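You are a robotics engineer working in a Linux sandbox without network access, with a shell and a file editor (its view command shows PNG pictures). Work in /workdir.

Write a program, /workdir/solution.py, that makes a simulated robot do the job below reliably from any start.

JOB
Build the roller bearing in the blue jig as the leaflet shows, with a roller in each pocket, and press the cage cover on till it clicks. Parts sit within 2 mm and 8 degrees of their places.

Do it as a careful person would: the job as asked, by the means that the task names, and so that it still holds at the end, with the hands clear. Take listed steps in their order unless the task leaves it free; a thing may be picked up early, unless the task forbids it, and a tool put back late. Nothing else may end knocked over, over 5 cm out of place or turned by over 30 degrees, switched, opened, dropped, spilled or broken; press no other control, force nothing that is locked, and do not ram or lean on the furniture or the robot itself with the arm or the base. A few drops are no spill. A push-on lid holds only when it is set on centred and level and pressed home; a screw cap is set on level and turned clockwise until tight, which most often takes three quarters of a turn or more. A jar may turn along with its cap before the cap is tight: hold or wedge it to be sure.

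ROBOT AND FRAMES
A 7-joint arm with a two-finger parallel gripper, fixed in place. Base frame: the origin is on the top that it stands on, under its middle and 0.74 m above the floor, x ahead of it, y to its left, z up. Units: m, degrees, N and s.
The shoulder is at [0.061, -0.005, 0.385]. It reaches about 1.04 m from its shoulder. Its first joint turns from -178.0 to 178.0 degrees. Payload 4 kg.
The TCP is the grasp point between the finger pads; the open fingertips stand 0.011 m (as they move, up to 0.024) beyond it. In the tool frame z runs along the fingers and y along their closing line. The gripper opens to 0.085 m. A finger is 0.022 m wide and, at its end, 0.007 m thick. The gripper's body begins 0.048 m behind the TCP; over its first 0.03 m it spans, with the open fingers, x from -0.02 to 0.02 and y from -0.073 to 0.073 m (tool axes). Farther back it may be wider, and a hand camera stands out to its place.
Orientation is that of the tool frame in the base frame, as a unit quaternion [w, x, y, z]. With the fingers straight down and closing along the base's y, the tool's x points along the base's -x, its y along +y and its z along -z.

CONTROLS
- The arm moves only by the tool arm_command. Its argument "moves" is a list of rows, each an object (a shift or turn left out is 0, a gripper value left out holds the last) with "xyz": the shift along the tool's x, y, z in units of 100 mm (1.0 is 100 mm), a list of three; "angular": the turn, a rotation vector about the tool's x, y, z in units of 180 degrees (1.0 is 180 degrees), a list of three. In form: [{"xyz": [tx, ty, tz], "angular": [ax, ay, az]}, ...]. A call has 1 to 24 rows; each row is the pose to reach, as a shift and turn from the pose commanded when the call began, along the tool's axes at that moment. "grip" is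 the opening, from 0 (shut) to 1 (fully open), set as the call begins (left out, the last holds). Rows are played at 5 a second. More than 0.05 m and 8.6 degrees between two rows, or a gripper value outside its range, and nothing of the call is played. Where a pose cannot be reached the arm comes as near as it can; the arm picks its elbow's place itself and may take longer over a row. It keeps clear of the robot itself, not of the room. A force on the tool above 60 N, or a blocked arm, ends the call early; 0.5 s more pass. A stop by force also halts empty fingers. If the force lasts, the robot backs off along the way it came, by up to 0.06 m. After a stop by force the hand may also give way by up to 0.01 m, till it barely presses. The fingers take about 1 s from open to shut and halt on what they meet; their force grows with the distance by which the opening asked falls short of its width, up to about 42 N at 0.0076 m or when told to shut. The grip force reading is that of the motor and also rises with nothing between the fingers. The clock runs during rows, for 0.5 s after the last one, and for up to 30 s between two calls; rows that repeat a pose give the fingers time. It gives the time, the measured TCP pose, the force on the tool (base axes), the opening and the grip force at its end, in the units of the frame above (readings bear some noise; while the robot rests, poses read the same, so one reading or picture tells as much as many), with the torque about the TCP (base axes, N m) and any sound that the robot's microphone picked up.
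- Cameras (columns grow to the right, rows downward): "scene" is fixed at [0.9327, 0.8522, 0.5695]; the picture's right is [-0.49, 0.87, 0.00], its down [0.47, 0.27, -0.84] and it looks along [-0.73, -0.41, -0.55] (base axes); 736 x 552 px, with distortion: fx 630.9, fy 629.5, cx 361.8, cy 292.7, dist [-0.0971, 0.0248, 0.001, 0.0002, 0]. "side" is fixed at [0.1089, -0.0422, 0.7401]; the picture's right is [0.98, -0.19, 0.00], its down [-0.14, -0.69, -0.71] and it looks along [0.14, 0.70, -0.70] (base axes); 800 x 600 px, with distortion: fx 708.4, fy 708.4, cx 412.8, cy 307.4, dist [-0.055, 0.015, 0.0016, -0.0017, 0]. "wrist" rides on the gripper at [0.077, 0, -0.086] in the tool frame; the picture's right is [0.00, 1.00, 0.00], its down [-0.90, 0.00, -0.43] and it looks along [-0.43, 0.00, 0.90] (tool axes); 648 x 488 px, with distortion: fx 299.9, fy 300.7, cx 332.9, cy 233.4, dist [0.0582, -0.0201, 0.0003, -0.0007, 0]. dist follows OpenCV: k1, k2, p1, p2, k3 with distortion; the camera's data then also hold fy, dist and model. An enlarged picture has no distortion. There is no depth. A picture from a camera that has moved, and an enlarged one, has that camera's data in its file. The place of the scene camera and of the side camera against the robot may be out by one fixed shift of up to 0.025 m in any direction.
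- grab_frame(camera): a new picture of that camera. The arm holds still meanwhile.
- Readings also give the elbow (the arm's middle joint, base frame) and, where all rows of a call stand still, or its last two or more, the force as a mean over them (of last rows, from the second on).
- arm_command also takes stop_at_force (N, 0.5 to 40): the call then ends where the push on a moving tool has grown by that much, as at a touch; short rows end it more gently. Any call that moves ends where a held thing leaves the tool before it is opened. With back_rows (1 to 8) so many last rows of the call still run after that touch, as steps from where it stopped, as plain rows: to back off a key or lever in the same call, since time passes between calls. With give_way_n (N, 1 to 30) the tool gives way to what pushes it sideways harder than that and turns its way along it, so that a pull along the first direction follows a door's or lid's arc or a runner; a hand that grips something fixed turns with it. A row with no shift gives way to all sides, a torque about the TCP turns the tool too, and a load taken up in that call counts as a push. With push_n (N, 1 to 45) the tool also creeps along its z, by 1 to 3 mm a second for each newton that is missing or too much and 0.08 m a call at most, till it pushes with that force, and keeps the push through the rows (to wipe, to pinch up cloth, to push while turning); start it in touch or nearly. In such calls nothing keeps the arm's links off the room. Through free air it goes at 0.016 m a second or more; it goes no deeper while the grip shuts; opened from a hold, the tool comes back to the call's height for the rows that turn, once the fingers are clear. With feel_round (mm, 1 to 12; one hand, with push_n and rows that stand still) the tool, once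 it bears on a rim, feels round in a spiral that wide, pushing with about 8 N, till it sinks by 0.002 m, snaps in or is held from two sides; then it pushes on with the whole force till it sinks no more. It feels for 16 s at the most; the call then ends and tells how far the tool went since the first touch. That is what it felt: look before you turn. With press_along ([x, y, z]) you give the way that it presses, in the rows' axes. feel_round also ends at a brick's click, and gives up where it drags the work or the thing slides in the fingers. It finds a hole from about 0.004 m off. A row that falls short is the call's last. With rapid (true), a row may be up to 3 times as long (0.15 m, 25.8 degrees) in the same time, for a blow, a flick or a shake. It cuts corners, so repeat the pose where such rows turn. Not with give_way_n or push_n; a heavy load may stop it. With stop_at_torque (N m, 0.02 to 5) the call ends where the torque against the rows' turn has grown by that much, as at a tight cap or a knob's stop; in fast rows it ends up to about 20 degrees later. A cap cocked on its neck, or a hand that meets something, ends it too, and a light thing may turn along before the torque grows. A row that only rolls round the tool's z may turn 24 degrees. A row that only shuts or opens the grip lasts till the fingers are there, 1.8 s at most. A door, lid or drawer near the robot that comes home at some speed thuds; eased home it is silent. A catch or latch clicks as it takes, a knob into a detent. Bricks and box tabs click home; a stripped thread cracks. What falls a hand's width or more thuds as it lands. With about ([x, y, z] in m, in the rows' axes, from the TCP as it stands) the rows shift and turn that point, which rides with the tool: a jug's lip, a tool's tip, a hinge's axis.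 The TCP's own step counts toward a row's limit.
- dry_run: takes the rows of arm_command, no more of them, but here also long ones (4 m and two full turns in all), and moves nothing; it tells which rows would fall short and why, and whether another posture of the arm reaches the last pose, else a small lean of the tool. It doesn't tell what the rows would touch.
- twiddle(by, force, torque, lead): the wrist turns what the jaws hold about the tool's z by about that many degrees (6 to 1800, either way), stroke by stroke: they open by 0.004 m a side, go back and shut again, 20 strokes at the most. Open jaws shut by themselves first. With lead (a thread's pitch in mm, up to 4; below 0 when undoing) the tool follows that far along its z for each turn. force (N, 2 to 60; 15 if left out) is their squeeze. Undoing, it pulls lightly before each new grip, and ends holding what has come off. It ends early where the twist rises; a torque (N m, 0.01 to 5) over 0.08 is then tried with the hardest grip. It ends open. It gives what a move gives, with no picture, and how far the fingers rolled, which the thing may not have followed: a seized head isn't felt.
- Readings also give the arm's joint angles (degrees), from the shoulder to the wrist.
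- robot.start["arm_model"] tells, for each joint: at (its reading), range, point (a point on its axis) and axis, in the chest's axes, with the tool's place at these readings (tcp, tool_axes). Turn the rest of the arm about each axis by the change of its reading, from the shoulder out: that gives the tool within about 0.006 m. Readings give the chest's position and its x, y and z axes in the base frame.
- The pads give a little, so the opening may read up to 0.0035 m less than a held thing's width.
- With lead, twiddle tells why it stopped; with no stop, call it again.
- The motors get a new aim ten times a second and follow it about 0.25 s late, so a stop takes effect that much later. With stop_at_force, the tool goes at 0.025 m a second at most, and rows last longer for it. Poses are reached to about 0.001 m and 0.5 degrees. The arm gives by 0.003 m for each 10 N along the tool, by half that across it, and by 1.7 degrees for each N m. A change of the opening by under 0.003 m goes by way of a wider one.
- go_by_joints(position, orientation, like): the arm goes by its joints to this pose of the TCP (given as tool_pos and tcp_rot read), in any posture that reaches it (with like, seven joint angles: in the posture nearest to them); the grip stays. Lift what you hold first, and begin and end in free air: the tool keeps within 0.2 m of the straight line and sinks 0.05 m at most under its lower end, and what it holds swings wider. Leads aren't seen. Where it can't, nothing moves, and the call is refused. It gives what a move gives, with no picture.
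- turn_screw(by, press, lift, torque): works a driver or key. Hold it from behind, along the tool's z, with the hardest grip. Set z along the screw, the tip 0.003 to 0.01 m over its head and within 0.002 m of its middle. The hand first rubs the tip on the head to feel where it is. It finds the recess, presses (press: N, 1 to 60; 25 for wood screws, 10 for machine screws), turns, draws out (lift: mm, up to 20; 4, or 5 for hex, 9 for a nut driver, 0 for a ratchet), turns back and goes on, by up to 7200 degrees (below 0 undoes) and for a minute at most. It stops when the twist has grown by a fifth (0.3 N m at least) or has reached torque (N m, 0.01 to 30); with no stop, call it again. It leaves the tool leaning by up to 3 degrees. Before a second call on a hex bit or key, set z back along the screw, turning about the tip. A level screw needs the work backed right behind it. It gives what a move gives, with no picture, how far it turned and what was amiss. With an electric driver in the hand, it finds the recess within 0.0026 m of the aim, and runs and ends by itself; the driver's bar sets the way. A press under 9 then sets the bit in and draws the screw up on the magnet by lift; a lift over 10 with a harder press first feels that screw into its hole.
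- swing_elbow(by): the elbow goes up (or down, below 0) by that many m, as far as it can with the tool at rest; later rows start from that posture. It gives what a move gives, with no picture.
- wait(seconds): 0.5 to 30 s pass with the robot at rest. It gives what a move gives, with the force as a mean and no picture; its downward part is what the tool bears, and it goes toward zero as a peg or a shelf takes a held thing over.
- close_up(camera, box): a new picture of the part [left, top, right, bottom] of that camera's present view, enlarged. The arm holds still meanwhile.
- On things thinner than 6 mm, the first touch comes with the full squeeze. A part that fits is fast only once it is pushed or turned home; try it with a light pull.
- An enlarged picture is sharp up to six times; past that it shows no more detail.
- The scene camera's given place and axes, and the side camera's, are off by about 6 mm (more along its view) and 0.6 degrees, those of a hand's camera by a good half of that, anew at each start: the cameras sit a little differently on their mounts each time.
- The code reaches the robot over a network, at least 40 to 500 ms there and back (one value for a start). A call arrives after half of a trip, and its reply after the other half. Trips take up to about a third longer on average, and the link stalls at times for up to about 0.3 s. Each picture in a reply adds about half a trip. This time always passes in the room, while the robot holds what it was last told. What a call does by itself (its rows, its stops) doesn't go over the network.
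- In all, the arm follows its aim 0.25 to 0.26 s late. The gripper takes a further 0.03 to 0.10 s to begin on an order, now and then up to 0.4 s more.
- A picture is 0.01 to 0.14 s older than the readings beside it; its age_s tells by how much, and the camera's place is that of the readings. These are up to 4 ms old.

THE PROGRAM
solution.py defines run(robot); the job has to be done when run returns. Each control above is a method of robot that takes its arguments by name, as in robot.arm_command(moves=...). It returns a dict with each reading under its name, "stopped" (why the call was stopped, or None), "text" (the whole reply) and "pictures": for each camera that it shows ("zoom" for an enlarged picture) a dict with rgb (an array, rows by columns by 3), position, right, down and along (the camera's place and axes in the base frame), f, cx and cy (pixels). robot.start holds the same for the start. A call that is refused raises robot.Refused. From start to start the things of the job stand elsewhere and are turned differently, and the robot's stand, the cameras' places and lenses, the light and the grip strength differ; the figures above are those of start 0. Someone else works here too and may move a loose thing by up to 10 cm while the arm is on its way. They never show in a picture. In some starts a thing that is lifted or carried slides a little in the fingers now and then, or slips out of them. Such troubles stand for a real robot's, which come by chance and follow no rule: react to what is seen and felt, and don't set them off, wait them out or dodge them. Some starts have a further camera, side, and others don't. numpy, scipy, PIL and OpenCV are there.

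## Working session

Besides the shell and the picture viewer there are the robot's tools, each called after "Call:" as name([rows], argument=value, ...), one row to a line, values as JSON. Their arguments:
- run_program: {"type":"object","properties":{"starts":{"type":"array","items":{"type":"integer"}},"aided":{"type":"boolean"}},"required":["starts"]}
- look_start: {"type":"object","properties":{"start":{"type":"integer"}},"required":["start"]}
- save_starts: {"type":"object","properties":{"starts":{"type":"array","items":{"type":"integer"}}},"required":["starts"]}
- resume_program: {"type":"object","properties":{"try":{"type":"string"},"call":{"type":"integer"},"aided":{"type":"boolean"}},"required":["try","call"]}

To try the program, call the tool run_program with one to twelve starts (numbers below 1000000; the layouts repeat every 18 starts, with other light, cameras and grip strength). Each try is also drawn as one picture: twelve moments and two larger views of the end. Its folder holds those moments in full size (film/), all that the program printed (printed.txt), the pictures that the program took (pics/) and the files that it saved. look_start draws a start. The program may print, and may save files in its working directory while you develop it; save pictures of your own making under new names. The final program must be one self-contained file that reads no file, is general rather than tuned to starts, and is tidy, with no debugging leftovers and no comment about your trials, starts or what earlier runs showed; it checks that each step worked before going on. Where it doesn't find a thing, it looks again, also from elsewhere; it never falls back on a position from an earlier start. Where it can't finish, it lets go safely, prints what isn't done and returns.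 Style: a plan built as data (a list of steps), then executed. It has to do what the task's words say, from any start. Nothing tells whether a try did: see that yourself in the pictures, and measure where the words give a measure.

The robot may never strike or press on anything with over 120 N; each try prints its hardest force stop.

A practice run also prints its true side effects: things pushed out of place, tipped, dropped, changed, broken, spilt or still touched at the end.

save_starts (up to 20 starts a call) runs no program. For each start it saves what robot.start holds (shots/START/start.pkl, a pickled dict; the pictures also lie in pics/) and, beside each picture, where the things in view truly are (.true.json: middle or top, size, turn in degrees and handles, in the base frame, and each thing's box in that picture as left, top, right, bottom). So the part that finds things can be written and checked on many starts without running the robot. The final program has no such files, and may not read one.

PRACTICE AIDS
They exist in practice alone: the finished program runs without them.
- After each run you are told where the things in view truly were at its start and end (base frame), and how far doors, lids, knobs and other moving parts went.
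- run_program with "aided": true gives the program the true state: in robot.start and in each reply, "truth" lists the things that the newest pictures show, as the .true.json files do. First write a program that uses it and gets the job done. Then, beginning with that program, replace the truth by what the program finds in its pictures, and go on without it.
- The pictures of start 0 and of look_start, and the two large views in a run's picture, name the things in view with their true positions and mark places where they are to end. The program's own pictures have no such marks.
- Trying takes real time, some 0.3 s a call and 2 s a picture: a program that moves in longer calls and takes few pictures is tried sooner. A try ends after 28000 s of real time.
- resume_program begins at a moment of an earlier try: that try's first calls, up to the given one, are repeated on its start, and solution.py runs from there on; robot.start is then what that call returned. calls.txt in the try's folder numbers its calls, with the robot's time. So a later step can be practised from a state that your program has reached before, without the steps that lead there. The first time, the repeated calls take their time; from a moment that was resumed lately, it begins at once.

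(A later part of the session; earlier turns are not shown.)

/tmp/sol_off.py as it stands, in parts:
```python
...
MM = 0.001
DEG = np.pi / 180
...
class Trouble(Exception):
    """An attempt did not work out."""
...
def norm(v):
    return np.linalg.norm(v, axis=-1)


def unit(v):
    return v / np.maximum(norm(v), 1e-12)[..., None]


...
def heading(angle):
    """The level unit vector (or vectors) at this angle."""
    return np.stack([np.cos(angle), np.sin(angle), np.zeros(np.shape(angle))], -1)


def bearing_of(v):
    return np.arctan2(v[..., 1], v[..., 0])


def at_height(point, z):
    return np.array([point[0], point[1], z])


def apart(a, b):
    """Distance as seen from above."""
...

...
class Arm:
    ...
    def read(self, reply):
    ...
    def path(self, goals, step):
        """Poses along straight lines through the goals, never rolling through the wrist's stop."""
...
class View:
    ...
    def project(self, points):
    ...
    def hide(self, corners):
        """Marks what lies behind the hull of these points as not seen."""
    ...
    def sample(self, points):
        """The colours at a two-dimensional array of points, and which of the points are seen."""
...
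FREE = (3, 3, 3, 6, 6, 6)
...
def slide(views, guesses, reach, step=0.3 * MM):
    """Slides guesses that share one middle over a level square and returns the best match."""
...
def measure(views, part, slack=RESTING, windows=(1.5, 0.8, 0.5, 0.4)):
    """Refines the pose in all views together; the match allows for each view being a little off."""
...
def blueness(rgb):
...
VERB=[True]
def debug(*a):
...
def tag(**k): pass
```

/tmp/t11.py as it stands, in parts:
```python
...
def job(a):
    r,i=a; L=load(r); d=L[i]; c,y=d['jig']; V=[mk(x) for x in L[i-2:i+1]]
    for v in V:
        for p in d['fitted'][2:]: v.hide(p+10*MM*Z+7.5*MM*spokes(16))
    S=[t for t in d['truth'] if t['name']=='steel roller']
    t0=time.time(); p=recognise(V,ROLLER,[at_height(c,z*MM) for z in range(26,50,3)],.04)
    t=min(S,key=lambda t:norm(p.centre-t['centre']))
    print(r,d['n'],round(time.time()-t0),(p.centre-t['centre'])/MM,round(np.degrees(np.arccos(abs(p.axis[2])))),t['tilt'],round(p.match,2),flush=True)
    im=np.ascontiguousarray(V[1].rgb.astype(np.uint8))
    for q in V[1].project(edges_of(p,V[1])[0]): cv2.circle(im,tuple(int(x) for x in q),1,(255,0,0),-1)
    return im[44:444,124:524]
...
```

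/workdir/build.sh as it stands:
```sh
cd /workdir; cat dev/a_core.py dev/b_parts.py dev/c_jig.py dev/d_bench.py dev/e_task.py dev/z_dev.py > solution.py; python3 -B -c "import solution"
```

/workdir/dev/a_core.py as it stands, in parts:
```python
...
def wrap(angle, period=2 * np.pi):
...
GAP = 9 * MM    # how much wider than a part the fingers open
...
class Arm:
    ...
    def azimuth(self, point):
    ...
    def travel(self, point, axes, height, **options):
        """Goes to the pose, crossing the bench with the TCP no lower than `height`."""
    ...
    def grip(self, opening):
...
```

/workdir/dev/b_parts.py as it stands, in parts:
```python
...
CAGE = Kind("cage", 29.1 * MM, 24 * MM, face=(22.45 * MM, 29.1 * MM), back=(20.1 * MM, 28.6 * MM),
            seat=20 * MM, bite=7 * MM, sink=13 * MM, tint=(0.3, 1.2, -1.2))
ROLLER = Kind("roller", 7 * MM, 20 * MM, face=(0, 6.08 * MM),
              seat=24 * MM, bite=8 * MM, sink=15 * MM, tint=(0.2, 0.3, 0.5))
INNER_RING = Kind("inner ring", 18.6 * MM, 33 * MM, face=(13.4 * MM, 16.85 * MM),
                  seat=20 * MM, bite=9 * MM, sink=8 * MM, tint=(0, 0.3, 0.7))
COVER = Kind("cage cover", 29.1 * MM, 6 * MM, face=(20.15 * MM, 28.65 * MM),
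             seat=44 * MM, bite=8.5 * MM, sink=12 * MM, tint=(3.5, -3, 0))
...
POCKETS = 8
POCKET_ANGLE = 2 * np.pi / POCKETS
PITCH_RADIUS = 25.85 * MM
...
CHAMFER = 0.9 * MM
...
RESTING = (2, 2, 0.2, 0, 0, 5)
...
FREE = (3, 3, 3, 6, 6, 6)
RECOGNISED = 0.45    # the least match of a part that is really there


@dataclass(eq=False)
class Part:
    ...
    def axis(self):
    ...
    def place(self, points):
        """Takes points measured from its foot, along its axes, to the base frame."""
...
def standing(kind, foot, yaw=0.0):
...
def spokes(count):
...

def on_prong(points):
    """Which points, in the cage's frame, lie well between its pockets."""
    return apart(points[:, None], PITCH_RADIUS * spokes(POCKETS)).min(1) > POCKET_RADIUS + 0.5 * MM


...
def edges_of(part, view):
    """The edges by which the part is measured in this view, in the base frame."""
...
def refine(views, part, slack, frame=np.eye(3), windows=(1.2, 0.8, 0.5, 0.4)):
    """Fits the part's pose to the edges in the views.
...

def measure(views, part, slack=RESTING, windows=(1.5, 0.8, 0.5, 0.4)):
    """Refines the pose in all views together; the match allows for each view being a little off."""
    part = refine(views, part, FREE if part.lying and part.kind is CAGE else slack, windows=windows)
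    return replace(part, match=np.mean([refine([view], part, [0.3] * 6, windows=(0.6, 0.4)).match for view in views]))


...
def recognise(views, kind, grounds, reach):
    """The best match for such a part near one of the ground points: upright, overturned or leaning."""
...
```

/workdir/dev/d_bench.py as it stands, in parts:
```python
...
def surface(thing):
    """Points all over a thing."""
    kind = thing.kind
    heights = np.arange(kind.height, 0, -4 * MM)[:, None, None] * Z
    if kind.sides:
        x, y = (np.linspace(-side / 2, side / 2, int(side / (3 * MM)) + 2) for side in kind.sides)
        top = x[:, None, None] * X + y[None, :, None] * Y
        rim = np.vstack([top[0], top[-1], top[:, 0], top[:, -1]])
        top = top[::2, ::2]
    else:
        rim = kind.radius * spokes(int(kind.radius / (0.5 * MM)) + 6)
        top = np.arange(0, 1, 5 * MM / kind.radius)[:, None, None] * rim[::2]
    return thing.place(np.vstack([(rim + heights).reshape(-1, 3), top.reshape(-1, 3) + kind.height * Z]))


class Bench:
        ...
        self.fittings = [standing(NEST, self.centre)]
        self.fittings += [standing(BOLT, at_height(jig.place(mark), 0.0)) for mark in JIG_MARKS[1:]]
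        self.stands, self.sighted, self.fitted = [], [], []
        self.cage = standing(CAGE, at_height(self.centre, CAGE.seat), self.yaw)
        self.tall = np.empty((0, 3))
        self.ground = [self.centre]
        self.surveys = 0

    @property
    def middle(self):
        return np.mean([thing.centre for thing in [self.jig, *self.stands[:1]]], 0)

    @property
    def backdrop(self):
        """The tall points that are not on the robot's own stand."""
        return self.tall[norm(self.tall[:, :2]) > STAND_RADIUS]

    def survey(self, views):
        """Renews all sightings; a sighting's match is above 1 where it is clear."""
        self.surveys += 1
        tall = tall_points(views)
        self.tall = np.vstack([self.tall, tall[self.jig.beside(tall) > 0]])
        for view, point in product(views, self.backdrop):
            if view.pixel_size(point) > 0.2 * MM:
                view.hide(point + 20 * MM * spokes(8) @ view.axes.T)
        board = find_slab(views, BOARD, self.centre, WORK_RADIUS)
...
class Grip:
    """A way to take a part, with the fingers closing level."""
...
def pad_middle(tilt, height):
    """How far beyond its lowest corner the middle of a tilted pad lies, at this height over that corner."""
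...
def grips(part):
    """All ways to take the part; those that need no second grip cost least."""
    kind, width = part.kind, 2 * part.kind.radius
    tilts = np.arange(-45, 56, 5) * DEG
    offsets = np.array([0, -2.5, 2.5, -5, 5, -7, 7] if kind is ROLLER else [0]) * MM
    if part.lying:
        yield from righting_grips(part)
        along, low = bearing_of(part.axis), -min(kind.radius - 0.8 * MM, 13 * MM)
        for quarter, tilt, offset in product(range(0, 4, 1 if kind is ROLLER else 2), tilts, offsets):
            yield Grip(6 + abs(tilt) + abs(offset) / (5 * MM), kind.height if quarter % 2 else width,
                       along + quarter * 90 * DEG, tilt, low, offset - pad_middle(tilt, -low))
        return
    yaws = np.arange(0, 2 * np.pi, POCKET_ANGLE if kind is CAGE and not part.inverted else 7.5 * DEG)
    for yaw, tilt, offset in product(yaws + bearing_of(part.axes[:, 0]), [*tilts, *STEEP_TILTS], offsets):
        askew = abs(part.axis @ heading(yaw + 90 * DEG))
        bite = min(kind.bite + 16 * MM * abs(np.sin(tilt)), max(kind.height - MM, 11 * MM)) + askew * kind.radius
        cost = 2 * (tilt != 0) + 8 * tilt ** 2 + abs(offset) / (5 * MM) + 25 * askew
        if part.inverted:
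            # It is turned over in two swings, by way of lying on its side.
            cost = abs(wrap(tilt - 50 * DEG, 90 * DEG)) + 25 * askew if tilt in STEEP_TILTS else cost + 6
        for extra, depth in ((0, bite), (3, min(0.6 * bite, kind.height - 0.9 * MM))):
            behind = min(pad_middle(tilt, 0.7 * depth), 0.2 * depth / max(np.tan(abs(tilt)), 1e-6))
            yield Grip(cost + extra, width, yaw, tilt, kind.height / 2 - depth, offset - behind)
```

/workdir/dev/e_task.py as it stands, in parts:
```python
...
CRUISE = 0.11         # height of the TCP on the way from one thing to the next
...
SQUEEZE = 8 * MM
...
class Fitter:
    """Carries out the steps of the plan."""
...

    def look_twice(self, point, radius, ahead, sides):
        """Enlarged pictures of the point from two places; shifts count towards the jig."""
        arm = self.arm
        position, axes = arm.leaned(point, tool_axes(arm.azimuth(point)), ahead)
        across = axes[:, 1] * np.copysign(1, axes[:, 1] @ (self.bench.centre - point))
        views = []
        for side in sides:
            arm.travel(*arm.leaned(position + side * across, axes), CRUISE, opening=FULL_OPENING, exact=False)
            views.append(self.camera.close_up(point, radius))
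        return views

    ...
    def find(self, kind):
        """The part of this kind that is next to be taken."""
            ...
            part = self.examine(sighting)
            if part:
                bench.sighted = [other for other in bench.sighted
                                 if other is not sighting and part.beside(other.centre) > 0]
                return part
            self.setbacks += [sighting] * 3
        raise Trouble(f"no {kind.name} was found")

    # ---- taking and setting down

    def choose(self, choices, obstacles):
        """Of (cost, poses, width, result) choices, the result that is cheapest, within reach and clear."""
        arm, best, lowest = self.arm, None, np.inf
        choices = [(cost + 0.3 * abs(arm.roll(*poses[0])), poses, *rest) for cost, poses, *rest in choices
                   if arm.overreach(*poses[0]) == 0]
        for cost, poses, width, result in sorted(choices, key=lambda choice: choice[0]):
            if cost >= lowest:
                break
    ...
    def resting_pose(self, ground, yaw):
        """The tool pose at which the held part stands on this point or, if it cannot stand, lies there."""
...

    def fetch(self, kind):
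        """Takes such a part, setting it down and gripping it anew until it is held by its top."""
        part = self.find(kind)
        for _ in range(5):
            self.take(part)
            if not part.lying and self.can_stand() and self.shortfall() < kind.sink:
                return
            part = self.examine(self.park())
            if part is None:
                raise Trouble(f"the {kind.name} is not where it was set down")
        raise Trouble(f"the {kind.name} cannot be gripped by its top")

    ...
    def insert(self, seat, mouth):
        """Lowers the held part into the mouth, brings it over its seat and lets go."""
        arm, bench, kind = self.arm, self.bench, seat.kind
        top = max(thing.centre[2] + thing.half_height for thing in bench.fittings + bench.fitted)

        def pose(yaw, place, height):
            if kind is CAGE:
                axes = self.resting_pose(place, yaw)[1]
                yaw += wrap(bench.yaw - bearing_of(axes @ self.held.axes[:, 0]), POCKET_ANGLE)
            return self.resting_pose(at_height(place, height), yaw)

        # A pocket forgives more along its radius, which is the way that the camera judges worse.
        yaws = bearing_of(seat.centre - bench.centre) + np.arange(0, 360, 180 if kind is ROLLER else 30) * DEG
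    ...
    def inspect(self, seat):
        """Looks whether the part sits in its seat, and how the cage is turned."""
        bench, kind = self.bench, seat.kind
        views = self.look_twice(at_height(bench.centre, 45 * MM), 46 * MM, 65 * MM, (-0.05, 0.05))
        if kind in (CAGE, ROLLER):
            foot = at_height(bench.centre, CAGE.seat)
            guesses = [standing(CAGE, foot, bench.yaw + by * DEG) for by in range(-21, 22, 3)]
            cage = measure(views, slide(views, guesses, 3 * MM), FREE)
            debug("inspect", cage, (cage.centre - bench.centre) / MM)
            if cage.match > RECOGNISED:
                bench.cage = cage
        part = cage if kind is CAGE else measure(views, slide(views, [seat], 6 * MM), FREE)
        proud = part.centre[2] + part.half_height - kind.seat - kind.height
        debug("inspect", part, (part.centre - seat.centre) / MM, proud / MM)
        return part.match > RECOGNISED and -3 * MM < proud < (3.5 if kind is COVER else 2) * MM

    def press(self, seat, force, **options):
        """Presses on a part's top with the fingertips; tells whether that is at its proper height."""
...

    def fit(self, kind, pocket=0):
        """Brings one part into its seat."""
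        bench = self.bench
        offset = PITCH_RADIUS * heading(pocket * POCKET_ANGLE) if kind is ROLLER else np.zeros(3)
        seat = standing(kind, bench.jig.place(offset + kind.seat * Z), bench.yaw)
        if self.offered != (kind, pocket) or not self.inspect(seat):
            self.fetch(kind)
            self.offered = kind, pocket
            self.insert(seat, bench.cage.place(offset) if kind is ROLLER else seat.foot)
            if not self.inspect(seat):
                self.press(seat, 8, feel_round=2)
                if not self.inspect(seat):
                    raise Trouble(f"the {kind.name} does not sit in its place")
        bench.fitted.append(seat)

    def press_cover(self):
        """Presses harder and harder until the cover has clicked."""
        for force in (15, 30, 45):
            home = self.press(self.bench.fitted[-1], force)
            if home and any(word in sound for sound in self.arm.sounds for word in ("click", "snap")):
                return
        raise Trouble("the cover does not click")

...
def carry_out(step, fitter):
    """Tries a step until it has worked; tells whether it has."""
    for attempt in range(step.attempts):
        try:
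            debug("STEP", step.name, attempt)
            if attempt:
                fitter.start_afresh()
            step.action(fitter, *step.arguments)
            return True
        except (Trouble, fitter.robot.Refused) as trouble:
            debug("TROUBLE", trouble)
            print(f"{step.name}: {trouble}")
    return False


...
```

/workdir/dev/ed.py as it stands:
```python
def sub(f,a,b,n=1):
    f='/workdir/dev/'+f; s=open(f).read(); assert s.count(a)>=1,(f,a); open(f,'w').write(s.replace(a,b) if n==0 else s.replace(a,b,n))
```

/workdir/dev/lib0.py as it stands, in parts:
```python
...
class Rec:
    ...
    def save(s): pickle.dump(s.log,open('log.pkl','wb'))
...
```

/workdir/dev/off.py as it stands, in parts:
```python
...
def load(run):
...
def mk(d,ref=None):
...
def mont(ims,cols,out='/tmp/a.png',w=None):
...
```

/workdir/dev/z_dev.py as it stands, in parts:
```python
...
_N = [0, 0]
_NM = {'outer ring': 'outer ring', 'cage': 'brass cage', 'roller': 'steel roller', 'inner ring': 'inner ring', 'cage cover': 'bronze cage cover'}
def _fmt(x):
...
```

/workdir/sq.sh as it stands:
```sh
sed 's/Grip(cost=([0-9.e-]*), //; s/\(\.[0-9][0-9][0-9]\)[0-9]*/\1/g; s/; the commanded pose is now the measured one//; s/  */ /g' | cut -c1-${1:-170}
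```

View /workdir/start0/pics/000_scene.png

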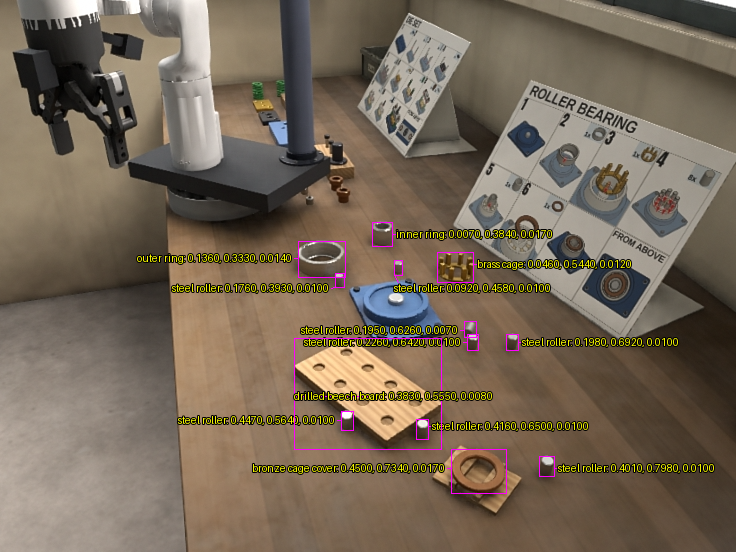

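```bash
cd /workdir && cat > /tmp/e20.py <<'EOF'
import sys; sys.path.insert(0,'/workdir/dev')
from ed import sub
# ring-shaped obstacles
sub('d_bench.py', """        top = np.arange(0, 1, 5 * MM / kind.radius)[:, None, None] * rim[::2]""",
"""        bore = min(kind.face, default=0.0)
        top = np.arange(bore - CHAMFER, kind.radius, 5 * MM)[:, None, None] * unit(rim[::2])""")
# shallow grip of a lying part
sub('d_bench.py', """        along, low = bearing_of(part.axis), -min(kind.radius - 0.8 * MM, 13 * MM)
        for quarter, tilt, offset in product(range(0, 4, 1 if kind is ROLLER else 2), tilts, offsets):
            yield Grip(6 + abs(tilt) + abs(offset) / (5 * MM), kind.height if quarter % 2 else width,
                       along + quarter * 90 * DEG, tilt, low, offset - pad_middle(tilt, -low))
        return""",
"""        deep, shallow = -min(kind.radius - 0.8 * MM, 13 * MM), abs(part.axis[2]) * kind.height / 2 - 2.5 * MM
        for quarter, tilt, offset in product(range(0, 4, 1 if kind is ROLLER else 2), tilts, offsets):
            for extra, low in ((6, deep), (12, shallow)):
                yield Grip(extra + abs(tilt) + abs(offset) / (5 * MM), kind.height if quarter % 2 else width,
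                           bearing_of(part.axis) + quarter * 90 * DEG, tilt, low, offset - pad_middle(tilt, abs(low)))
        return""")
sub('d_bench.py', """    @property
    def backdrop(self):""", """    @property
    def top(self):
        \"\"\"The height of the highest thing in the jig.\"\"\"
        return max(thing.centre[2] + thing.half_height for thing in self.fittings + self.fitted)

    @property
    def backdrop(self):""")
sub('d_bench.py', """    def survey(self, views):""", """    def seat(self, kind, pocket=0):
        \"\"\"The part as it sits in the finished bearing.\"\"\"
        return standing(kind, self.jig.place(pocket_offset(kind, pocket) + kind.seat * Z), self.yaw)

    def is_filled(self, seat):
        return any(part.kind is seat.kind and apart(part.centre, seat.centre) < MM for part in self.fitted)

    def survey(self, views):""")
sub('b_parts.py', """def on_prong(points):""", """def pocket_offset(kind, pocket):
    \"\"\"Where the part belongs, measured from the bearing's axis.\"\"\"
    return PITCH_RADIUS * (kind is ROLLER) * heading(pocket * POCKET_ANGLE)


def on_prong(points):""")
sub('e_task.py', """        arm, bench, kind = self.arm, self.bench, seat.kind
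        top = max(thing.centre[2] + thing.half_height for thing in bench.fittings + bench.fitted)
""", """        arm, bench, kind, top = self.arm, self.bench, seat.kind, self.bench.top
""")
sub('e_task.py', """    def fetch(self, kind):
        \"\"\"Takes such a part, setting it down and gripping it anew until it is held by its top.\"\"\"
        part = self.find(kind)
""", """    def fetch(self, part):
        \"\"\"Takes the part, setting it down and gripping it anew until it is held by its top.\"\"\"
        kind = part.kind
""")
sub('e_task.py', """    # ---- taking and setting down
""", """    def find_stray(self, kind):
        \"\"\"A part of this kind that has come down on the jig outside any seat, if there is one.\"\"\"
        bench = self.bench
        views = self.look(at_height(bench.centre, 40 * MM), 60 * MM, 90 * MM, (-0.05, 0.0, 0.05))
        for view, fitted in product(views, bench.fitted):
            if fitted.kind is kind:
                view.hide(fitted.place(kind.height * Z + (kind.radius + 0.5 * MM) * spokes(16)))
        levels = np.arange(kind.seat, bench.top + 3.5 * MM, 3 * MM)
        part = recognise(views, kind, [at_height(bench.centre, level) for level in levels], 40 * MM)
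        tag(kind='stray', part=kind.name, jig=(bench.centre, bench.yaw), fitted=[p.centre for p in bench.fitted])
        debug("stray", part, (part.centre - bench.centre) / MM)
        if part.match < RECOGNISED:
            return None
        for seat in (bench.seat(kind, pocket) for pocket in range(POCKETS)):
            if norm(part.centre - seat.centre) < 2 * MM and not part.inverted:
                bench.fitted.append(seat)
                return None
        return part

    # ---- taking and setting down
""")
sub('e_task.py', "look_twice", "look", 0)
sub('e_task.py', '"""Enlarged pictures of the point from two places; shifts count towards the jig."""', '"""Enlarged pictures of the point from places side by side; shifts count towards the jig."""')
s=open('/workdir/dev/e_task.py').read()
a=s.index('    def fit(self'); b=s.index('    def press_cover')
s=s[:a]+'''    def fit(self, kind, pocket=0):
        """Brings one part into its seat; one that sticks on the way is pressed, one that lies astray is taken anew."""
        bench, seat, pressed = self.bench, self.bench.seat(kind, pocket), False
        for _ in range(5):
            stray = self.find_stray(kind) if self.offered == (kind, pocket) and not self.inspect(seat) else None
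            if bench.is_filled(seat):
                return
            if stray and not pressed and apart(stray.centre, seat.centre) < 1.5 * MM and stray.axis[2] > 0.99:
                pressed = True
                self.press(seat, 8, feel_round=2)
            else:
                self.fetch(stray or self.find(kind))
                self.offered = kind, pocket
                self.insert(seat, bench.cage.place(pocket_offset(kind, pocket)) if kind is ROLLER else seat.foot)
        raise Trouble(f"the {kind.name} does not sit in its place")

'''+s[b:]
open('/workdir/dev/e_task.py','w').write(s)
sub('e_task.py', """        return part.match > RECOGNISED and -3 * MM < proud < (3.5 if kind is COVER else 2) * MM
""", """        if part.match > RECOGNISED and -3 * MM < proud < (3.5 if kind is COVER else 2) * MM:
            bench.fitted.append(seat)
        return bench.is_filled(seat)
""")
sub('e_task.py', "self.press(self.bench.fitted[-1], force)", "self.press(self.bench.seat(COVER), force)")
sub('e_task.py', """        except (Trouble, fitter.robot.Refused) as trouble:
            debug("TROUBLE", trouble)""", """        except (Trouble, fitter.robot.Refused, cv2.error, ValueError) as trouble:
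            debug("TROUBLE", trouble, "" if isinstance(trouble, Trouble) else traceback.format_exc())""")
EOF
python3 /tmp/e20.py && sh build.sh && grep -c "pressed 8" runs/01*/debug.txt | grep -v ":0"
cat > /tmp/t12.py <<'EOF'
import sys,time; sys.path.insert(0,'dev')
from off import *
from multiprocessing import Pool
sol_off.VERB[0]=False; cv2.setNumThreads(1)
def job(a):
    r,i=a; L=load(r); d=L[i]; c,y=d['jig']; V=[mk(x) for x in L[i-2:i+1]]
    S=[t for t in d['truth'] if t['name']=='steel roller']
    for v in V:
        for p in d['fitted'][2:]: v.hide(p+10*MM*Z+7.5*MM*spokes(16))
        for t in S:
            p=np.array(t['centre'])
            if apart(p,c)<.06 and all(norm(p-q)>.002 for q in d['fitted']): v.hide(p+13*MM*spokes(16)@v.axes.T)
    t0=time.time(); p=recognise(V,ROLLER,[at_height(c,z*MM) for z in range(24,52,3)],.04)
    print(r,d['n'],round(time.time()-t0),(p.centre-c)/MM,round(np.degrees(np.arccos(abs(p.axis[2])))),round(p.match,2),flush=True)
    im=np.ascontiguousarray((V[1].rgb*(0.4+0.6*V[1].valid[...,None])).astype(np.uint8))
    for q in V[1].project(edges_of(p,V[1])[0]): cv2.circle(im,tuple(int(x) for x in q),1,(255,0,0),-1)
    return im[44:444,124:524]
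J=[(r[5:],i) for r in sorted(glob.glob('runs/012_*')) for i,d in enumerate(load(r[5:])) if d.get('kind')=='stray']
mont(Pool(2).map(job,J),6,w=260)
EOF
python3 /tmp/t12.py
```

```text
runs/010_start27/debug.txt:1
012_start19 83 66 [ 1.55  4.88 60.93] 0 0.35
012_start20 81 66 [16.92 12.48 40.01] 90 0.58
012_start19 92 64 [-11.9    8.85  42.92] 90 0.34
012_start20 90 64 [24.35  4.63 51.98] 90 0.54
012_start21 55 63 [-15.85  12.97  30.96] 90 0.37
012_start24 103 63 [26.6   0.65 33.9 ] 0 0.34
012_start21 64 62 [ 19.91 -21.46  42.97] 0 0.41
012_start24 132 62 [28.31  0.46 36.99] 0 0.44
012_start25 76 62 [25.05  1.44 33.94] 0 0.42
012_start26 101 63 [-17.74  -5.85  36.96] 90 0.44
012_start25 91 61 [ 24.33 -12.65  34.02] 0 0.42
012_start26 110 62 [23.97 20.3  55.  ] 0 0.34
```

View /tmp/a.png

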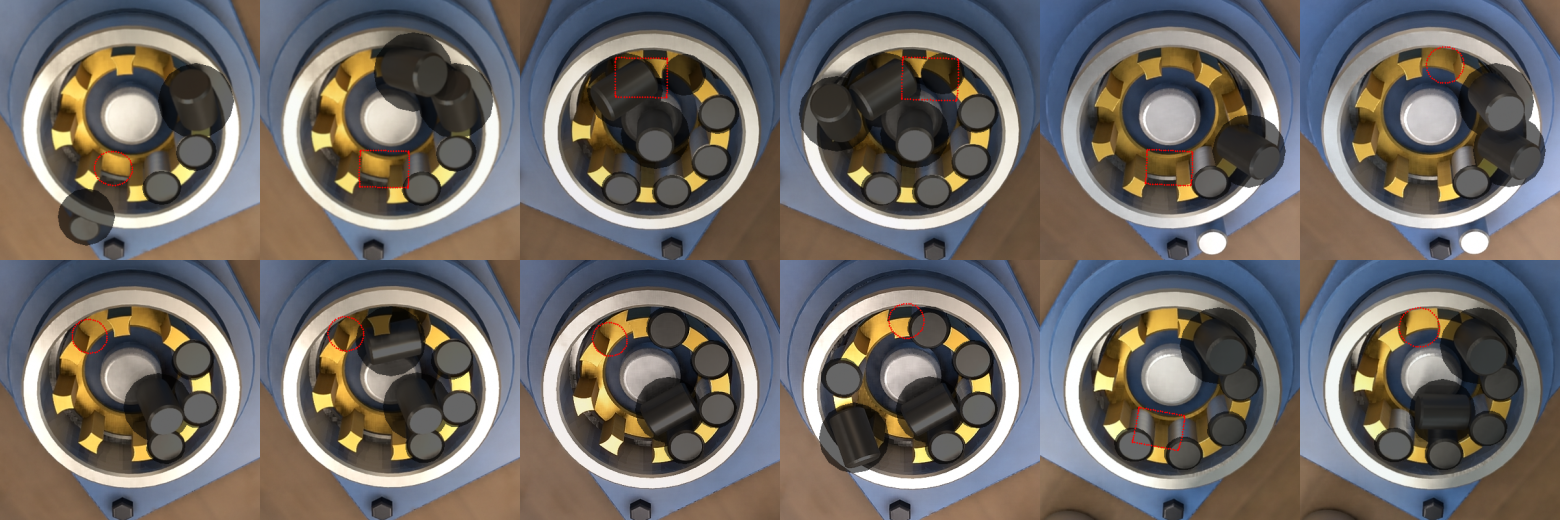

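```bash
cd /workdir && python3 - <<'EOF'
import re,glob,numpy as np
for what in ('inspect','examined','last look','in grip','held.*'):
  for k in ('outer ring','cage','roller','inner ring','cage cover'):
    v=[]
    for f in glob.glob('runs/01*/debug.txt')+glob.glob('runs/00[89]*/debug.txt'):
        v+=[float(m) for m in re.findall(r'\] '+what+r' <'+k+r' \[[^>]* m ([0-9.]+)',open(f).read())]
    v=np.sort(v); print(what,k,len(v),v[v>0.25][:22],np.median(v))
EOF
```

```text
inspect outer ring 34 [0.7  0.71 0.81 0.83 0.83 0.85 0.9  0.91 0.91 0.95 0.95 0.98 0.98 0.98
 0.98 0.98 0.99 0.99 0.99 0.99 0.99 0.99] 0.985
inspect cage 279 [0.58 0.6  0.61 0.62 0.62 0.65 0.66 0.7  0.7  0.71 0.71 0.72 0.72 0.74
 0.75 0.75 0.76 0.76 0.78 0.78 0.78 0.81] 0.98
inspect roller 228 [0.29 0.3  0.32 0.32 0.33 0.33 0.35 0.35 0.37 0.37 0.37 0.42 0.42 0.43
 0.46 0.6  0.62 0.62 0.64 0.68 0.68 0.69] 1.0
inspect inner ring 26 [0.77 0.96 0.98 0.98 0.98 0.98 0.98 0.98 0.99 0.99 0.99 1.   1.   1.
 1.   1.   1.   1.   1.   1.   1.   1.  ] 1.0
inspect cage cover 42 [0.26 0.26 0.27 0.28 0.28 0.28 0.28 0.29 0.3  0.3  0.31 0.31 0.34 0.6
 0.76 0.88 0.88 0.89 0.93 0.93 0.94 0.94] 0.91
examined outer ring 39 [0.52 0.72 0.73 0.76 0.8  0.8  0.9  0.92 0.92 0.92 0.95 0.95 0.96 0.97
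 0.97 0.98 0.98 0.99 0.99 0.99 0.99 0.99] 0.99
examined cage 49 [0.34 0.35 0.45 0.55 0.6  0.71 0.72 0.74 0.84 0.85 0.88 0.89 0.9  0.93
 0.94 0.95 0.95 0.95 0.96 0.96 0.96 0.97] 0.96
examined roller 287 [0.45 0.55 0.55 0.58 0.59 0.6  0.61 0.61 0.62 0.63 0.64 0.66 0.66 0.67
 0.67 0.68 0.69 0.69 0.7  0.72 0.72 0.72] 1.0
examined inner ring 34 [0.66 0.69 0.77 0.77 0.83 0.91 0.92 0.95 0.95 0.96 0.96 0.96 0.98 0.98
 0.98 0.99 0.99 1.   1.   1.   1.   1.  ] 0.995
examined cage cover 40 [0.61 0.64 0.68 0.69 0.73 0.77 0.79 0.8  0.81 0.83 0.84 0.86 0.9  0.91
 0.91 0.91 0.91 0.91 0.92 0.92 0.92 0.93] 0.92
last look outer ring 38 [0.61 0.83 0.94 0.95 0.95 0.96 0.97 0.97 0.98 0.98 0.98 0.98 0.99 0.99
 0.99 0.99 0.99 0.99 0.99 0.99 0.99 0.99] 0.99
last look cage 41 [0.93 0.95 0.95 0.95 0.96 0.96 0.96 0.96 0.96 0.96 0.97 0.97 0.97 0.97
 0.97 0.97 0.97 0.97 0.97 0.98 0.98 0.98] 0.98
last look roller 285 [0.29 0.29 0.33 0.35 0.74 0.82 0.82 0.83 0.87 0.89 0.89 0.89 0.9  0.9
 0.91 0.91 0.92 0.92 0.92 0.92 0.93 0.93] 1.0
last look inner ring 32 [0.82 0.86 0.91 0.93 0.96 0.96 0.98 0.98 0.98 0.98 0.99 0.99 0.99 0.99
 0.99 1.   1.   1.   1.   1.   1.   1.  ] 0.995
last look cage cover 40 [0.67 0.68 0.68 0.69 0.73 0.78 0.8  0.8  0.8  0.8  0.82 0.82 0.83 0.86
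 0.86 0.87 0.88 0.88 0.89 0.9  0.9  0.9 ] 0.9
in grip outer ring 37 [0.38 0.54 0.88 0.88 0.88 0.89 0.89 0.89 0.9  0.91 0.91 0.91 0.91 0.91
 0.92 0.92 0.92 0.92 0.93 0.93 0.93 0.93] 0.93
in grip cage 40 [0.93 0.93 0.93 0.94 0.96 0.96 0.96 0.96 0.97 0.97 0.97 0.97 0.98 0.98
 0.98 0.98 0.98 0.98 0.98 0.98 0.98 0.98] 0.98
in grip roller 269 [0.53 0.55 0.55 0.63 0.63 0.65 0.65 0.68 0.68 0.69 0.71 0.71 0.73 0.76
 0.86 0.87 0.87 0.88 0.88 0.89 0.89 0.89] 1.0
in grip inner ring 31 [0.86 0.86 0.89 0.9  0.92 0.92 0.93 0.93 0.95 0.96 0.96 0.96 0.97 0.97
 0.97 0.97 0.98 0.98 0.98 0.98 0.98 0.98] 0.97
in grip cage cover 33 [0.59 0.64 0.64 0.69 0.7  0.73 0.75 0.77 0.79 0.83 0.85 0.85 0.87 0.87
 0.87 0.88 0.89 0.89 0.9  0.91 0.92 0.93] 0.89
held.* outer ring 36 [0.39 0.87 0.87 0.89 0.89 0.89 0.9  0.9  0.9  0.9  0.9  0.92 0.92 0.92
 0.93 0.93 0.93 0.93 0.94 0.94 0.94 0.95] 0.93
held.* cage 40 [0.69 0.89 0.96 0.96 0.97 0.97 0.97 0.97 0.97 0.98 0.98 0.98 0.98 0.98
 0.98 0.98 0.98 0.98 0.98 0.98 0.98 0.98] 0.98
held.* roller 244 [0.26 0.28 0.37 0.48 0.58 0.67 0.68 0.69 0.7  0.72 0.72 0.73 0.73 0.74
 0.74 0.78 0.8  0.81 0.81 0.82 0.83 0.84] 0.96
held.* inner ring 30 [0.88 0.89 0.89 0.9  0.9  0.9  0.91 0.91 0.91 0.93 0.93 0.93 0.93 0.94
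 0.95 0.95 0.96 0.96 0.96 0.96 0.97 0.97] 0.95
held.* cage cover 24 [0.6  0.66 0.75 0.79 0.82 0.85 0.89 0.9  0.9  0.9  0.9  0.91 0.92 0.93
 0.93 0.93 0.93 0.94 0.95 0.95 0.95 0.96] 0.915
```

```bash
cd /workdir && grep -h "inspect <roller" runs/01*/debug.txt runs/00[89]*/debug.txt -H | grep " m 0\.[4-7]" | sh sq.sh 170 | sed 's/runs.//; s/.debug.txt//'
```

```text
010_start22:[177|v46] inspect <roller [ 422.13 -232.55 33.27] tilt 5.0 m 0.76 err [-0.9 0.4 -0.7]> [-1.82 0.69 -0.73] -0.16
010_start35:[253|v68] inspect <roller [ 430.13 -249.7 33.21] tilt 3.4 m 0.42 err [ 6.1 -16.7 -0.8]> [-1.36 1.42 -0.79] -0.40
010_start9:[261|v63] inspect <roller [ 331.29 -201.33 33.38] tilt 1.0 m 0.62 err [-0.7 0.7 -0.6]> [-0.29 0.16 -0.62] -0.50
011_start13:[297|v60] inspect <roller [ 399.64 -259.01 33.92] tilt 1.0 m 0.69 err [ 0.6 -0. -0.1]> [-0.2 -0.04 -0.08] 0.04
012_start20:[358|v72] inspect <roller [526.2 216.31 34.21] tilt 3.9 m 0.46 err [ 7.2 17.3 0.2]> [ 0.18 -1.06 0.21] 0.66
012_start24:[470|v100] inspect <roller [ 375.56 -181.17 33.72] tilt 10.5 m 0.43 err [25.6 27.8 -0.3]> [-0.07 1.84 -0.28] 0.83
012_start25:[292|v60] inspect <roller [ 451.31 -259.05 32.93] tilt 4.0 m 0.70 err [ 0.3 -0.1 -1.1]> [ 1.53 -0.14 -1.07] -0.60
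012_start25:[368|v73] inspect <roller [ 475.2 -231.22 33.29] tilt 6.9 m 0.42 err [ 8.2 19.8 -0.7]> [-0.39 1.79 -0.71] 0.06
012_start26:[205|v46] inspect <roller [373.01 216.32 33.33] tilt 6.3 m 0.69 err [-1. -0.7 -0.7]> [-1.06 -0.81 -0.67] 0.03
012_start26:[245|v53] inspect <roller [381.23 197.35 32.97] tilt 4.6 m 0.77 err [-0.8 -0.7 -1. ]> [-0.36 -1.49 -1.03] -0.50
008_start10:[467|v121] inspect <roller [499.8 241.7 33.11] tilt 1.1 m 0.68 err [-0.2 -0.3 -0.9]> [-0.21 24.69 33.11]
008_start11:[344|v89] inspect <roller [ 402.02 -259.36 34.3 ] tilt 0.4 m 0.76 err [0. 0.6 0.3]> [ 2.09 -26.37 34.3 ]
008_start13:[338|v92] inspect <roller [ 419.55 -249.98 32.93] tilt 0.5 m 0.72 err [-0.4 0. -1.1]> [ 19.74 -16.95 32.93]
008_start15:[568|v140] inspect <roller [481.14 234.88 33.13] tilt 0.6 m 0.70 err [ 0.1 -0.1 -0.9]> [-18.74 17.69 33.13]
008_start16:[317|v81] inspect <roller [525.39 216.71 33.19] tilt 0.5 m 0.71 err [ 0.4 -0.3 -0.8]> [25.49 -0.5 33.19]
008_start2:[212|v57] inspect <roller [480.63 199.8 33.62] tilt 0.9 m 0.62 err [-0.4 -0.2 -0.4]> [-19.46 -17.23 33.62]
008_start2:[244|v65] inspect <roller [498. 190.93 33.29] tilt 0.5 m 0.77 err [-0. -0.1 -0.7]> [ -2.09 -26.09 33.29]
008_start2:[279|v73] inspect <roller [516.31 197.82 33.35] tilt 0.4 m 0.78 err [-0.7 -0.2 -0.6]> [ 16.22 -19.21 33.35]
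008_start3:[443|v116] inspect <roller [ 349.99 -206.88 33.1 ] tilt 0.7 m 0.68 err [-0. 0.1 -0.9]> [ 0.23 26.18 33.1 ]
008_start3:[476|v124] inspect <roller [ 331.2 -214.26 33.24] tilt 1.8 m 0.76 err [-0.8 0.7 -0.8]> [-18.57 18.79 33.24]
008_start4:[276|v73] inspect <roller [ 468.91 -250.45 33.09] tilt 0.7 m 0.60 err [-0.1 0.6 -0.9]> [ 19. -17.32 33.09]
008_start7:[307|v81] inspect <roller [ 475.55 -233.39 33.05] tilt 0.8 m 0.64 err [-0.5 -0.4 -1. ]> [25.78 -0.39 33.05]
008_start7:[340|v89] inspect <roller [ 468.19 -215.67 33.76] tilt 0.6 m 0.73 err [ 0.2 0.3 -0.2]> [18.43 17.33 33.76]
```

```bash
cd /workdir && cat > /tmp/t13.py <<'EOF'
import sys,time,re; sys.path.insert(0,'dev')
from off import *
from multiprocessing import Pool
sol_off.VERB[0]=False; cv2.setNumThreads(1)
def brass(V,p):
    out=[]
    for v in V:
        pts=edges_of(p,v)[0]; ins=np.linspace(pts.mean(0),pts,5)[1:-1]
        b=blueness(v.sample(ins)[0]); out.append([np.mean(b<-.25),np.mean(b<-.33),np.mean(b<-.4),b.mean()])
    return np.mean(out,0)
def job(r):
    L=load(r); T=open(f'runs/{r}/debug.txt').read(); R=[]
    J=[d['jig'] for d in L if d.get('kind')=='survey']
    if not J: return R
    c,y=J[0]
    for n in re.findall(r'\|v(\d+)\] inspect <roller',T)[::2]:
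        n=int(n); V=[mk(x) for x in L[n-2:n]]
        S=[np.array(t['centre']) for t in L[n-1]['truth'] if t['name']=='steel roller']
        for k in range(8):
            seat=standing(ROLLER,c+PITCH_RADIUS*heading(y+k*POCKET_ANGLE)+24*MM*Z)
            t=min([norm(s-seat.centre) for s in S],default=1)<.004
            p=measure(V,slide(V,[seat],6*MM),FREE)
            R.append([t,p.match,*brass(V,p)])
    return R
R=np.array(sum(Pool(2).map(job,[r[5:] for r in sorted(glob.glob('runs/01*_*'))]),[]))
np.save('/tmp/R.npy',R)
for t in (1,0):
    print(t,(R[:,0]==t).sum()); print(np.percentile(R[R[:,0]==t,1:],[0,1,5,50,95,99,100],axis=0).T)
print(R[(R[:,0]==0)&(R[:,1]>.42)])
EOF
time python3 /tmp/t13.py
```

```text
1 280
[[ 0.64  0.69  0.85  1.    1.    1.    1.  ]
 [ 0.    0.    0.    0.    0.    0.    0.  ]
 [ 0.    0.    0.    0.    0.    0.    0.  ]
 [ 0.    0.    0.    0.    0.    0.    0.  ]
 [-0.06 -0.05 -0.04 -0.02  0.01  0.02  0.02]]
0 328
[[ 0.2   0.23  0.25  0.34  0.43  0.47  0.51]
 [ 0.    0.    0.    0.46  0.7   0.76  0.81]
 [ 0.    0.    0.    0.39  0.68  0.73  0.75]
 [ 0.    0.    0.    0.25  0.57  0.66  0.68]
 [-0.36 -0.34 -0.3  -0.2  -0.07 -0.02  0.01]]
[[ 0.    0.42  0.54  0.4   0.16 -0.16]
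 [ 0.    0.43  0.55  0.41  0.2  -0.16]
 [ 0.    0.43  0.58  0.52  0.27 -0.15]
 [ 0.    0.42  0.58  0.48  0.29 -0.14]
 [ 0.    0.43  0.48  0.46  0.23 -0.17]
 [ 0.    0.47  0.53  0.46  0.44 -0.24]
 [ 0.    0.43  0.52  0.49  0.32 -0.25]
 [ 0.    0.44  0.52  0.5   0.29 -0.25]
 [ 0.    0.44  0.49  0.45  0.28 -0.19]
 [ 0.    0.45  0.5   0.47  0.3  -0.2 ]
 [ 0.    0.44  0.58  0.56  0.44 -0.21]
 [ 0.    0.5   0.59  0.58  0.42 -0.22]
 [ 0.    0.44  0.55  0.54  0.39 -0.22]
 [ 0.    0.45  0.57  0.55  0.51 -0.23]
 [ 0.    0.46  0.62  0.61  0.58 -0.26]
 [ 0.    0.46  0.56  0.54  0.49 -0.23]
 [ 0.    0.45  0.59  0.58  0.52 -0.24]
 [ 0.    0.44  0.58  0.55  0.36 -0.23]
 [ 0.    0.42  0.41  0.38  0.07 -0.23]
 [ 0.    0.51  0.4   0.28  0.13 -0.15]
 [ 0.    0.42  0.69  0.64  0.41 -0.29]
 [ 0.    0.5   0.6   0.58  0.4  -0.23]
 [ 0.    0.48  0.55  0.53  0.4  -0.22]]
real	0m6.184s
user	0m10.637s
sys	0m0.261s
```

```bash
cd /workdir && cat > /tmp/e21.py <<'EOF'
import sys; sys.path.insert(0,'/workdir/dev')
from ed import sub
sub('b_parts.py', '''def measure(views, part, slack=RESTING, windows=(1.5, 0.8, 0.5, 0.4)):''', '''def brass_share(view, part):
    """How much of what shows within the part's outline is brass."""
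    outline = edges_of(part, view)[0]
    _, green, blue = view.sample(np.linspace(outline.mean(0), outline, 5)[1:-1])[0].T
    return np.mean(green - blue > 0.25 * (green + blue + 30))


def measure(views, part, slack=RESTING, windows=(1.5, 0.8, 0.5, 0.4)):''')
sub('b_parts.py', '''    return replace(part, match=np.mean([refine([view], part, [0.3] * 6, windows=(0.6, 0.4)).match for view in views]))''',
'''    match = np.mean([refine([view], part, [0.3] * 6, windows=(0.6, 0.4)).match for view in views])
    if part.kind is ROLLER:
        # An empty pocket has much the same outline.
        match *= 1 - np.mean([brass_share(view, part) for view in views])
    return replace(part, match=match)''')
EOF
python3 /tmp/e21.py; python3 /tmp/t13.py | head -30 | cut -c1-60; cat > /tmp/t14.py <<'EOF'
import sys,time,re; sys.path.insert(0,'dev')
from off import *
from multiprocessing import Pool
sol_off.VERB[0]=False; cv2.setNumThreads(1)
def job(r):
    L=load(r); R=[]
    for i,d in enumerate(L):
        if d.get('kind')=='examine' and d['sighting'][0]=='roller':
            V=[mk(x) for x in L[i-1:i+1]]
            p=recognise(V,ROLLER,d['sighting'][1],.015)
            S=[np.array(t['centre']) for t in d['truth'] if t['name']=='steel roller']
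            R.append([min([norm(s-p.centre) for s in S],default=1)/MM,p.lying,p.match,np.mean([brass_share(v,p) for v in V])])
    return R
R=np.array(sum(Pool(2).map(job,[r[5:] for r in sorted(glob.glob('runs/01*_*'))]),[]))
print(len(R)); print(R[np.argsort(-R[:,3])][:8]); print(R[np.argsort(R[:,2])][:8])
EOF
python3 /tmp/t14.py; sed -i 's/Pool(4)/Pool(2)/; s/range(26,50,3)/range(24,52,3)/' /tmp/t11.py; python3 /tmp/t11.py
```

```text
1 280
[[ 0.64  0.69  0.85  1.    1.    1.    1.  ]
 [ 0.    0.    0.    0.    0.    0.    0.  ]
 [ 0.    0.    0.    0.    0.    0.    0.  ]
 [ 0.    0.    0.    0.    0.    0.    0.  ]
 [-0.06 -0.05 -0.04 -0.02  0.01  0.02  0.02]]
0 328
[[ 0.07  0.09  0.12  0.21  0.36  0.38  0.42]
 [ 0.    0.    0.    0.46  0.7   0.76  0.81]
 [ 0.    0.    0.    0.39  0.68  0.73  0.75]
 [ 0.    0.    0.    0.25  0.57  0.66  0.68]
 [-0.36 -0.34 -0.3  -0.2  -0.07 -0.02  0.01]]
[]
181
[[0.31 0.   1.   0.  ]
 [0.41 0.   1.   0.  ]
 [0.54 0.   1.   0.  ]
 [0.38 0.   1.   0.  ]
 [0.25 0.   1.   0.  ]
 [0.35 0.   1.   0.  ]
 [0.2  0.   1.   0.  ]
 [0.4  0.   1.   0.  ]]
[[0.35 0.   0.61 0.  ]
 [0.64 1.   0.65 0.  ]
 [0.54 1.   0.73 0.  ]
 [0.62 1.   0.75 0.  ]
 [0.53 1.   0.77 0.  ]
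 [0.42 1.   0.81 0.  ]
 [0.33 1.   0.81 0.  ]
 [0.36 1.   0.83 0.  ]]
012_start20 81 1 [0.28 0.36 0.7 ] 0 180 1.0
012_start20 90 1 [0.23 0.07 0.62] 0 180 1.0
012_start19 83 65 [-0.27  0.55 -1.88] 55 55 0.81
012_start21 55 65 [-0.38  0.09 -1.22] 25 32 0.59
012_start19 92 61 [-0.94 -0.62 -3.49] 27 35 0.55
012_start21 64 63 [-0.11  0.35 -0.29] 12 14 0.91
012_start24 103 61 [ 0.15 -0.41 -1.01] 17 163 0.99
012_start25 76 60 [-0.18 -0.26 -0.92] 85 95 0.84
012_start24 132 63 [-0.63  0.08 -1.87] 17 163 0.99
012_start25 91 62 [-0.58  0.32 -1.94] 56 56 0.91
012_start26 101 61 [ 1.14 -1.47  1.94] 0 11 0.55
012_start26 110 58 [-0.05 -0.89 -1.98] 90 79 0.6
```

```bash
cd /workdir && cat > /tmp/e22.py <<'EOF'
import sys; sys.path.insert(0,'/workdir/dev')
from ed import sub
sub('b_parts.py', '''RECOGNISED = 0.45    # the least match of a part that is really there
''', '''RECOGNISED = 0.45    # the least match of a part that is really there
CERTAIN = 0.5        # the same among the many edges in the jig
''')
sub('e_task.py', "        if part.match < RECOGNISED:\n            return None\n        for seat", "        if part.match < CERTAIN:\n            return None\n        for seat")
sub('e_task.py', "if part.match > RECOGNISED and -3 * MM", "if part.match > CERTAIN and -3 * MM")
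EOF
python3 /tmp/e22.py
cat > dev/exp3.txt <<'EOF'

_insert = Fitter.insert
_drops = {}
def _insert2(f, seat, mouth):
    arm = f.arm; kind = seat.kind
    if not _drops:
        rng = _drops['rng'] = np.random.default_rng(int(abs(f.robot.start['tool_pos'][0] * 1e4 + f.robot.start['joint angles'][0] * 10)))
        _drops.update({(ROLLER, int(k)): 1 for k in rng.choice(8, 2, replace=False)} if rng.random() < 0.45 else {(CAGE, 0): rng.random() < .5})
        _drops.update({(INNER_RING, 0): rng.random() < .6, (COVER, 0): 1})
    if not _drops.pop(f.offered, 0):
        return _insert(f, seat, mouth)
    rng = _drops['rng']
    off = np.array([*rng.normal(0, 1.8, 2), rng.uniform(5, 18)]) * MM
    yaw = arm.azimuth(seat.foot)
    if kind is CAGE:
        yaw += wrap(f.bench.yaw - bearing_of(f.resting_pose(mouth, yaw)[1] @ f.held.axes[:, 0]), POCKET_ANGLE)
    arm.travel(*f.resting_pose(at_height(mouth, f.bench.top) + off, yaw), CRUISE)
    arm.grip(f.width + GAP); arm.grip(f.width - SQUEEZE); debug('DROP', f.offered[1], kind.name, off / MM)
    raise Trouble("dropped on purpose")
Fitter.insert = _insert2
EOF
cat dev/a_core.py dev/b_parts.py dev/c_jig.py dev/d_bench.py dev/e_task.py dev/exp3.txt dev/z_dev.py > solution.py; python3 -B -c "import solution"
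```

```text
(no output)
```

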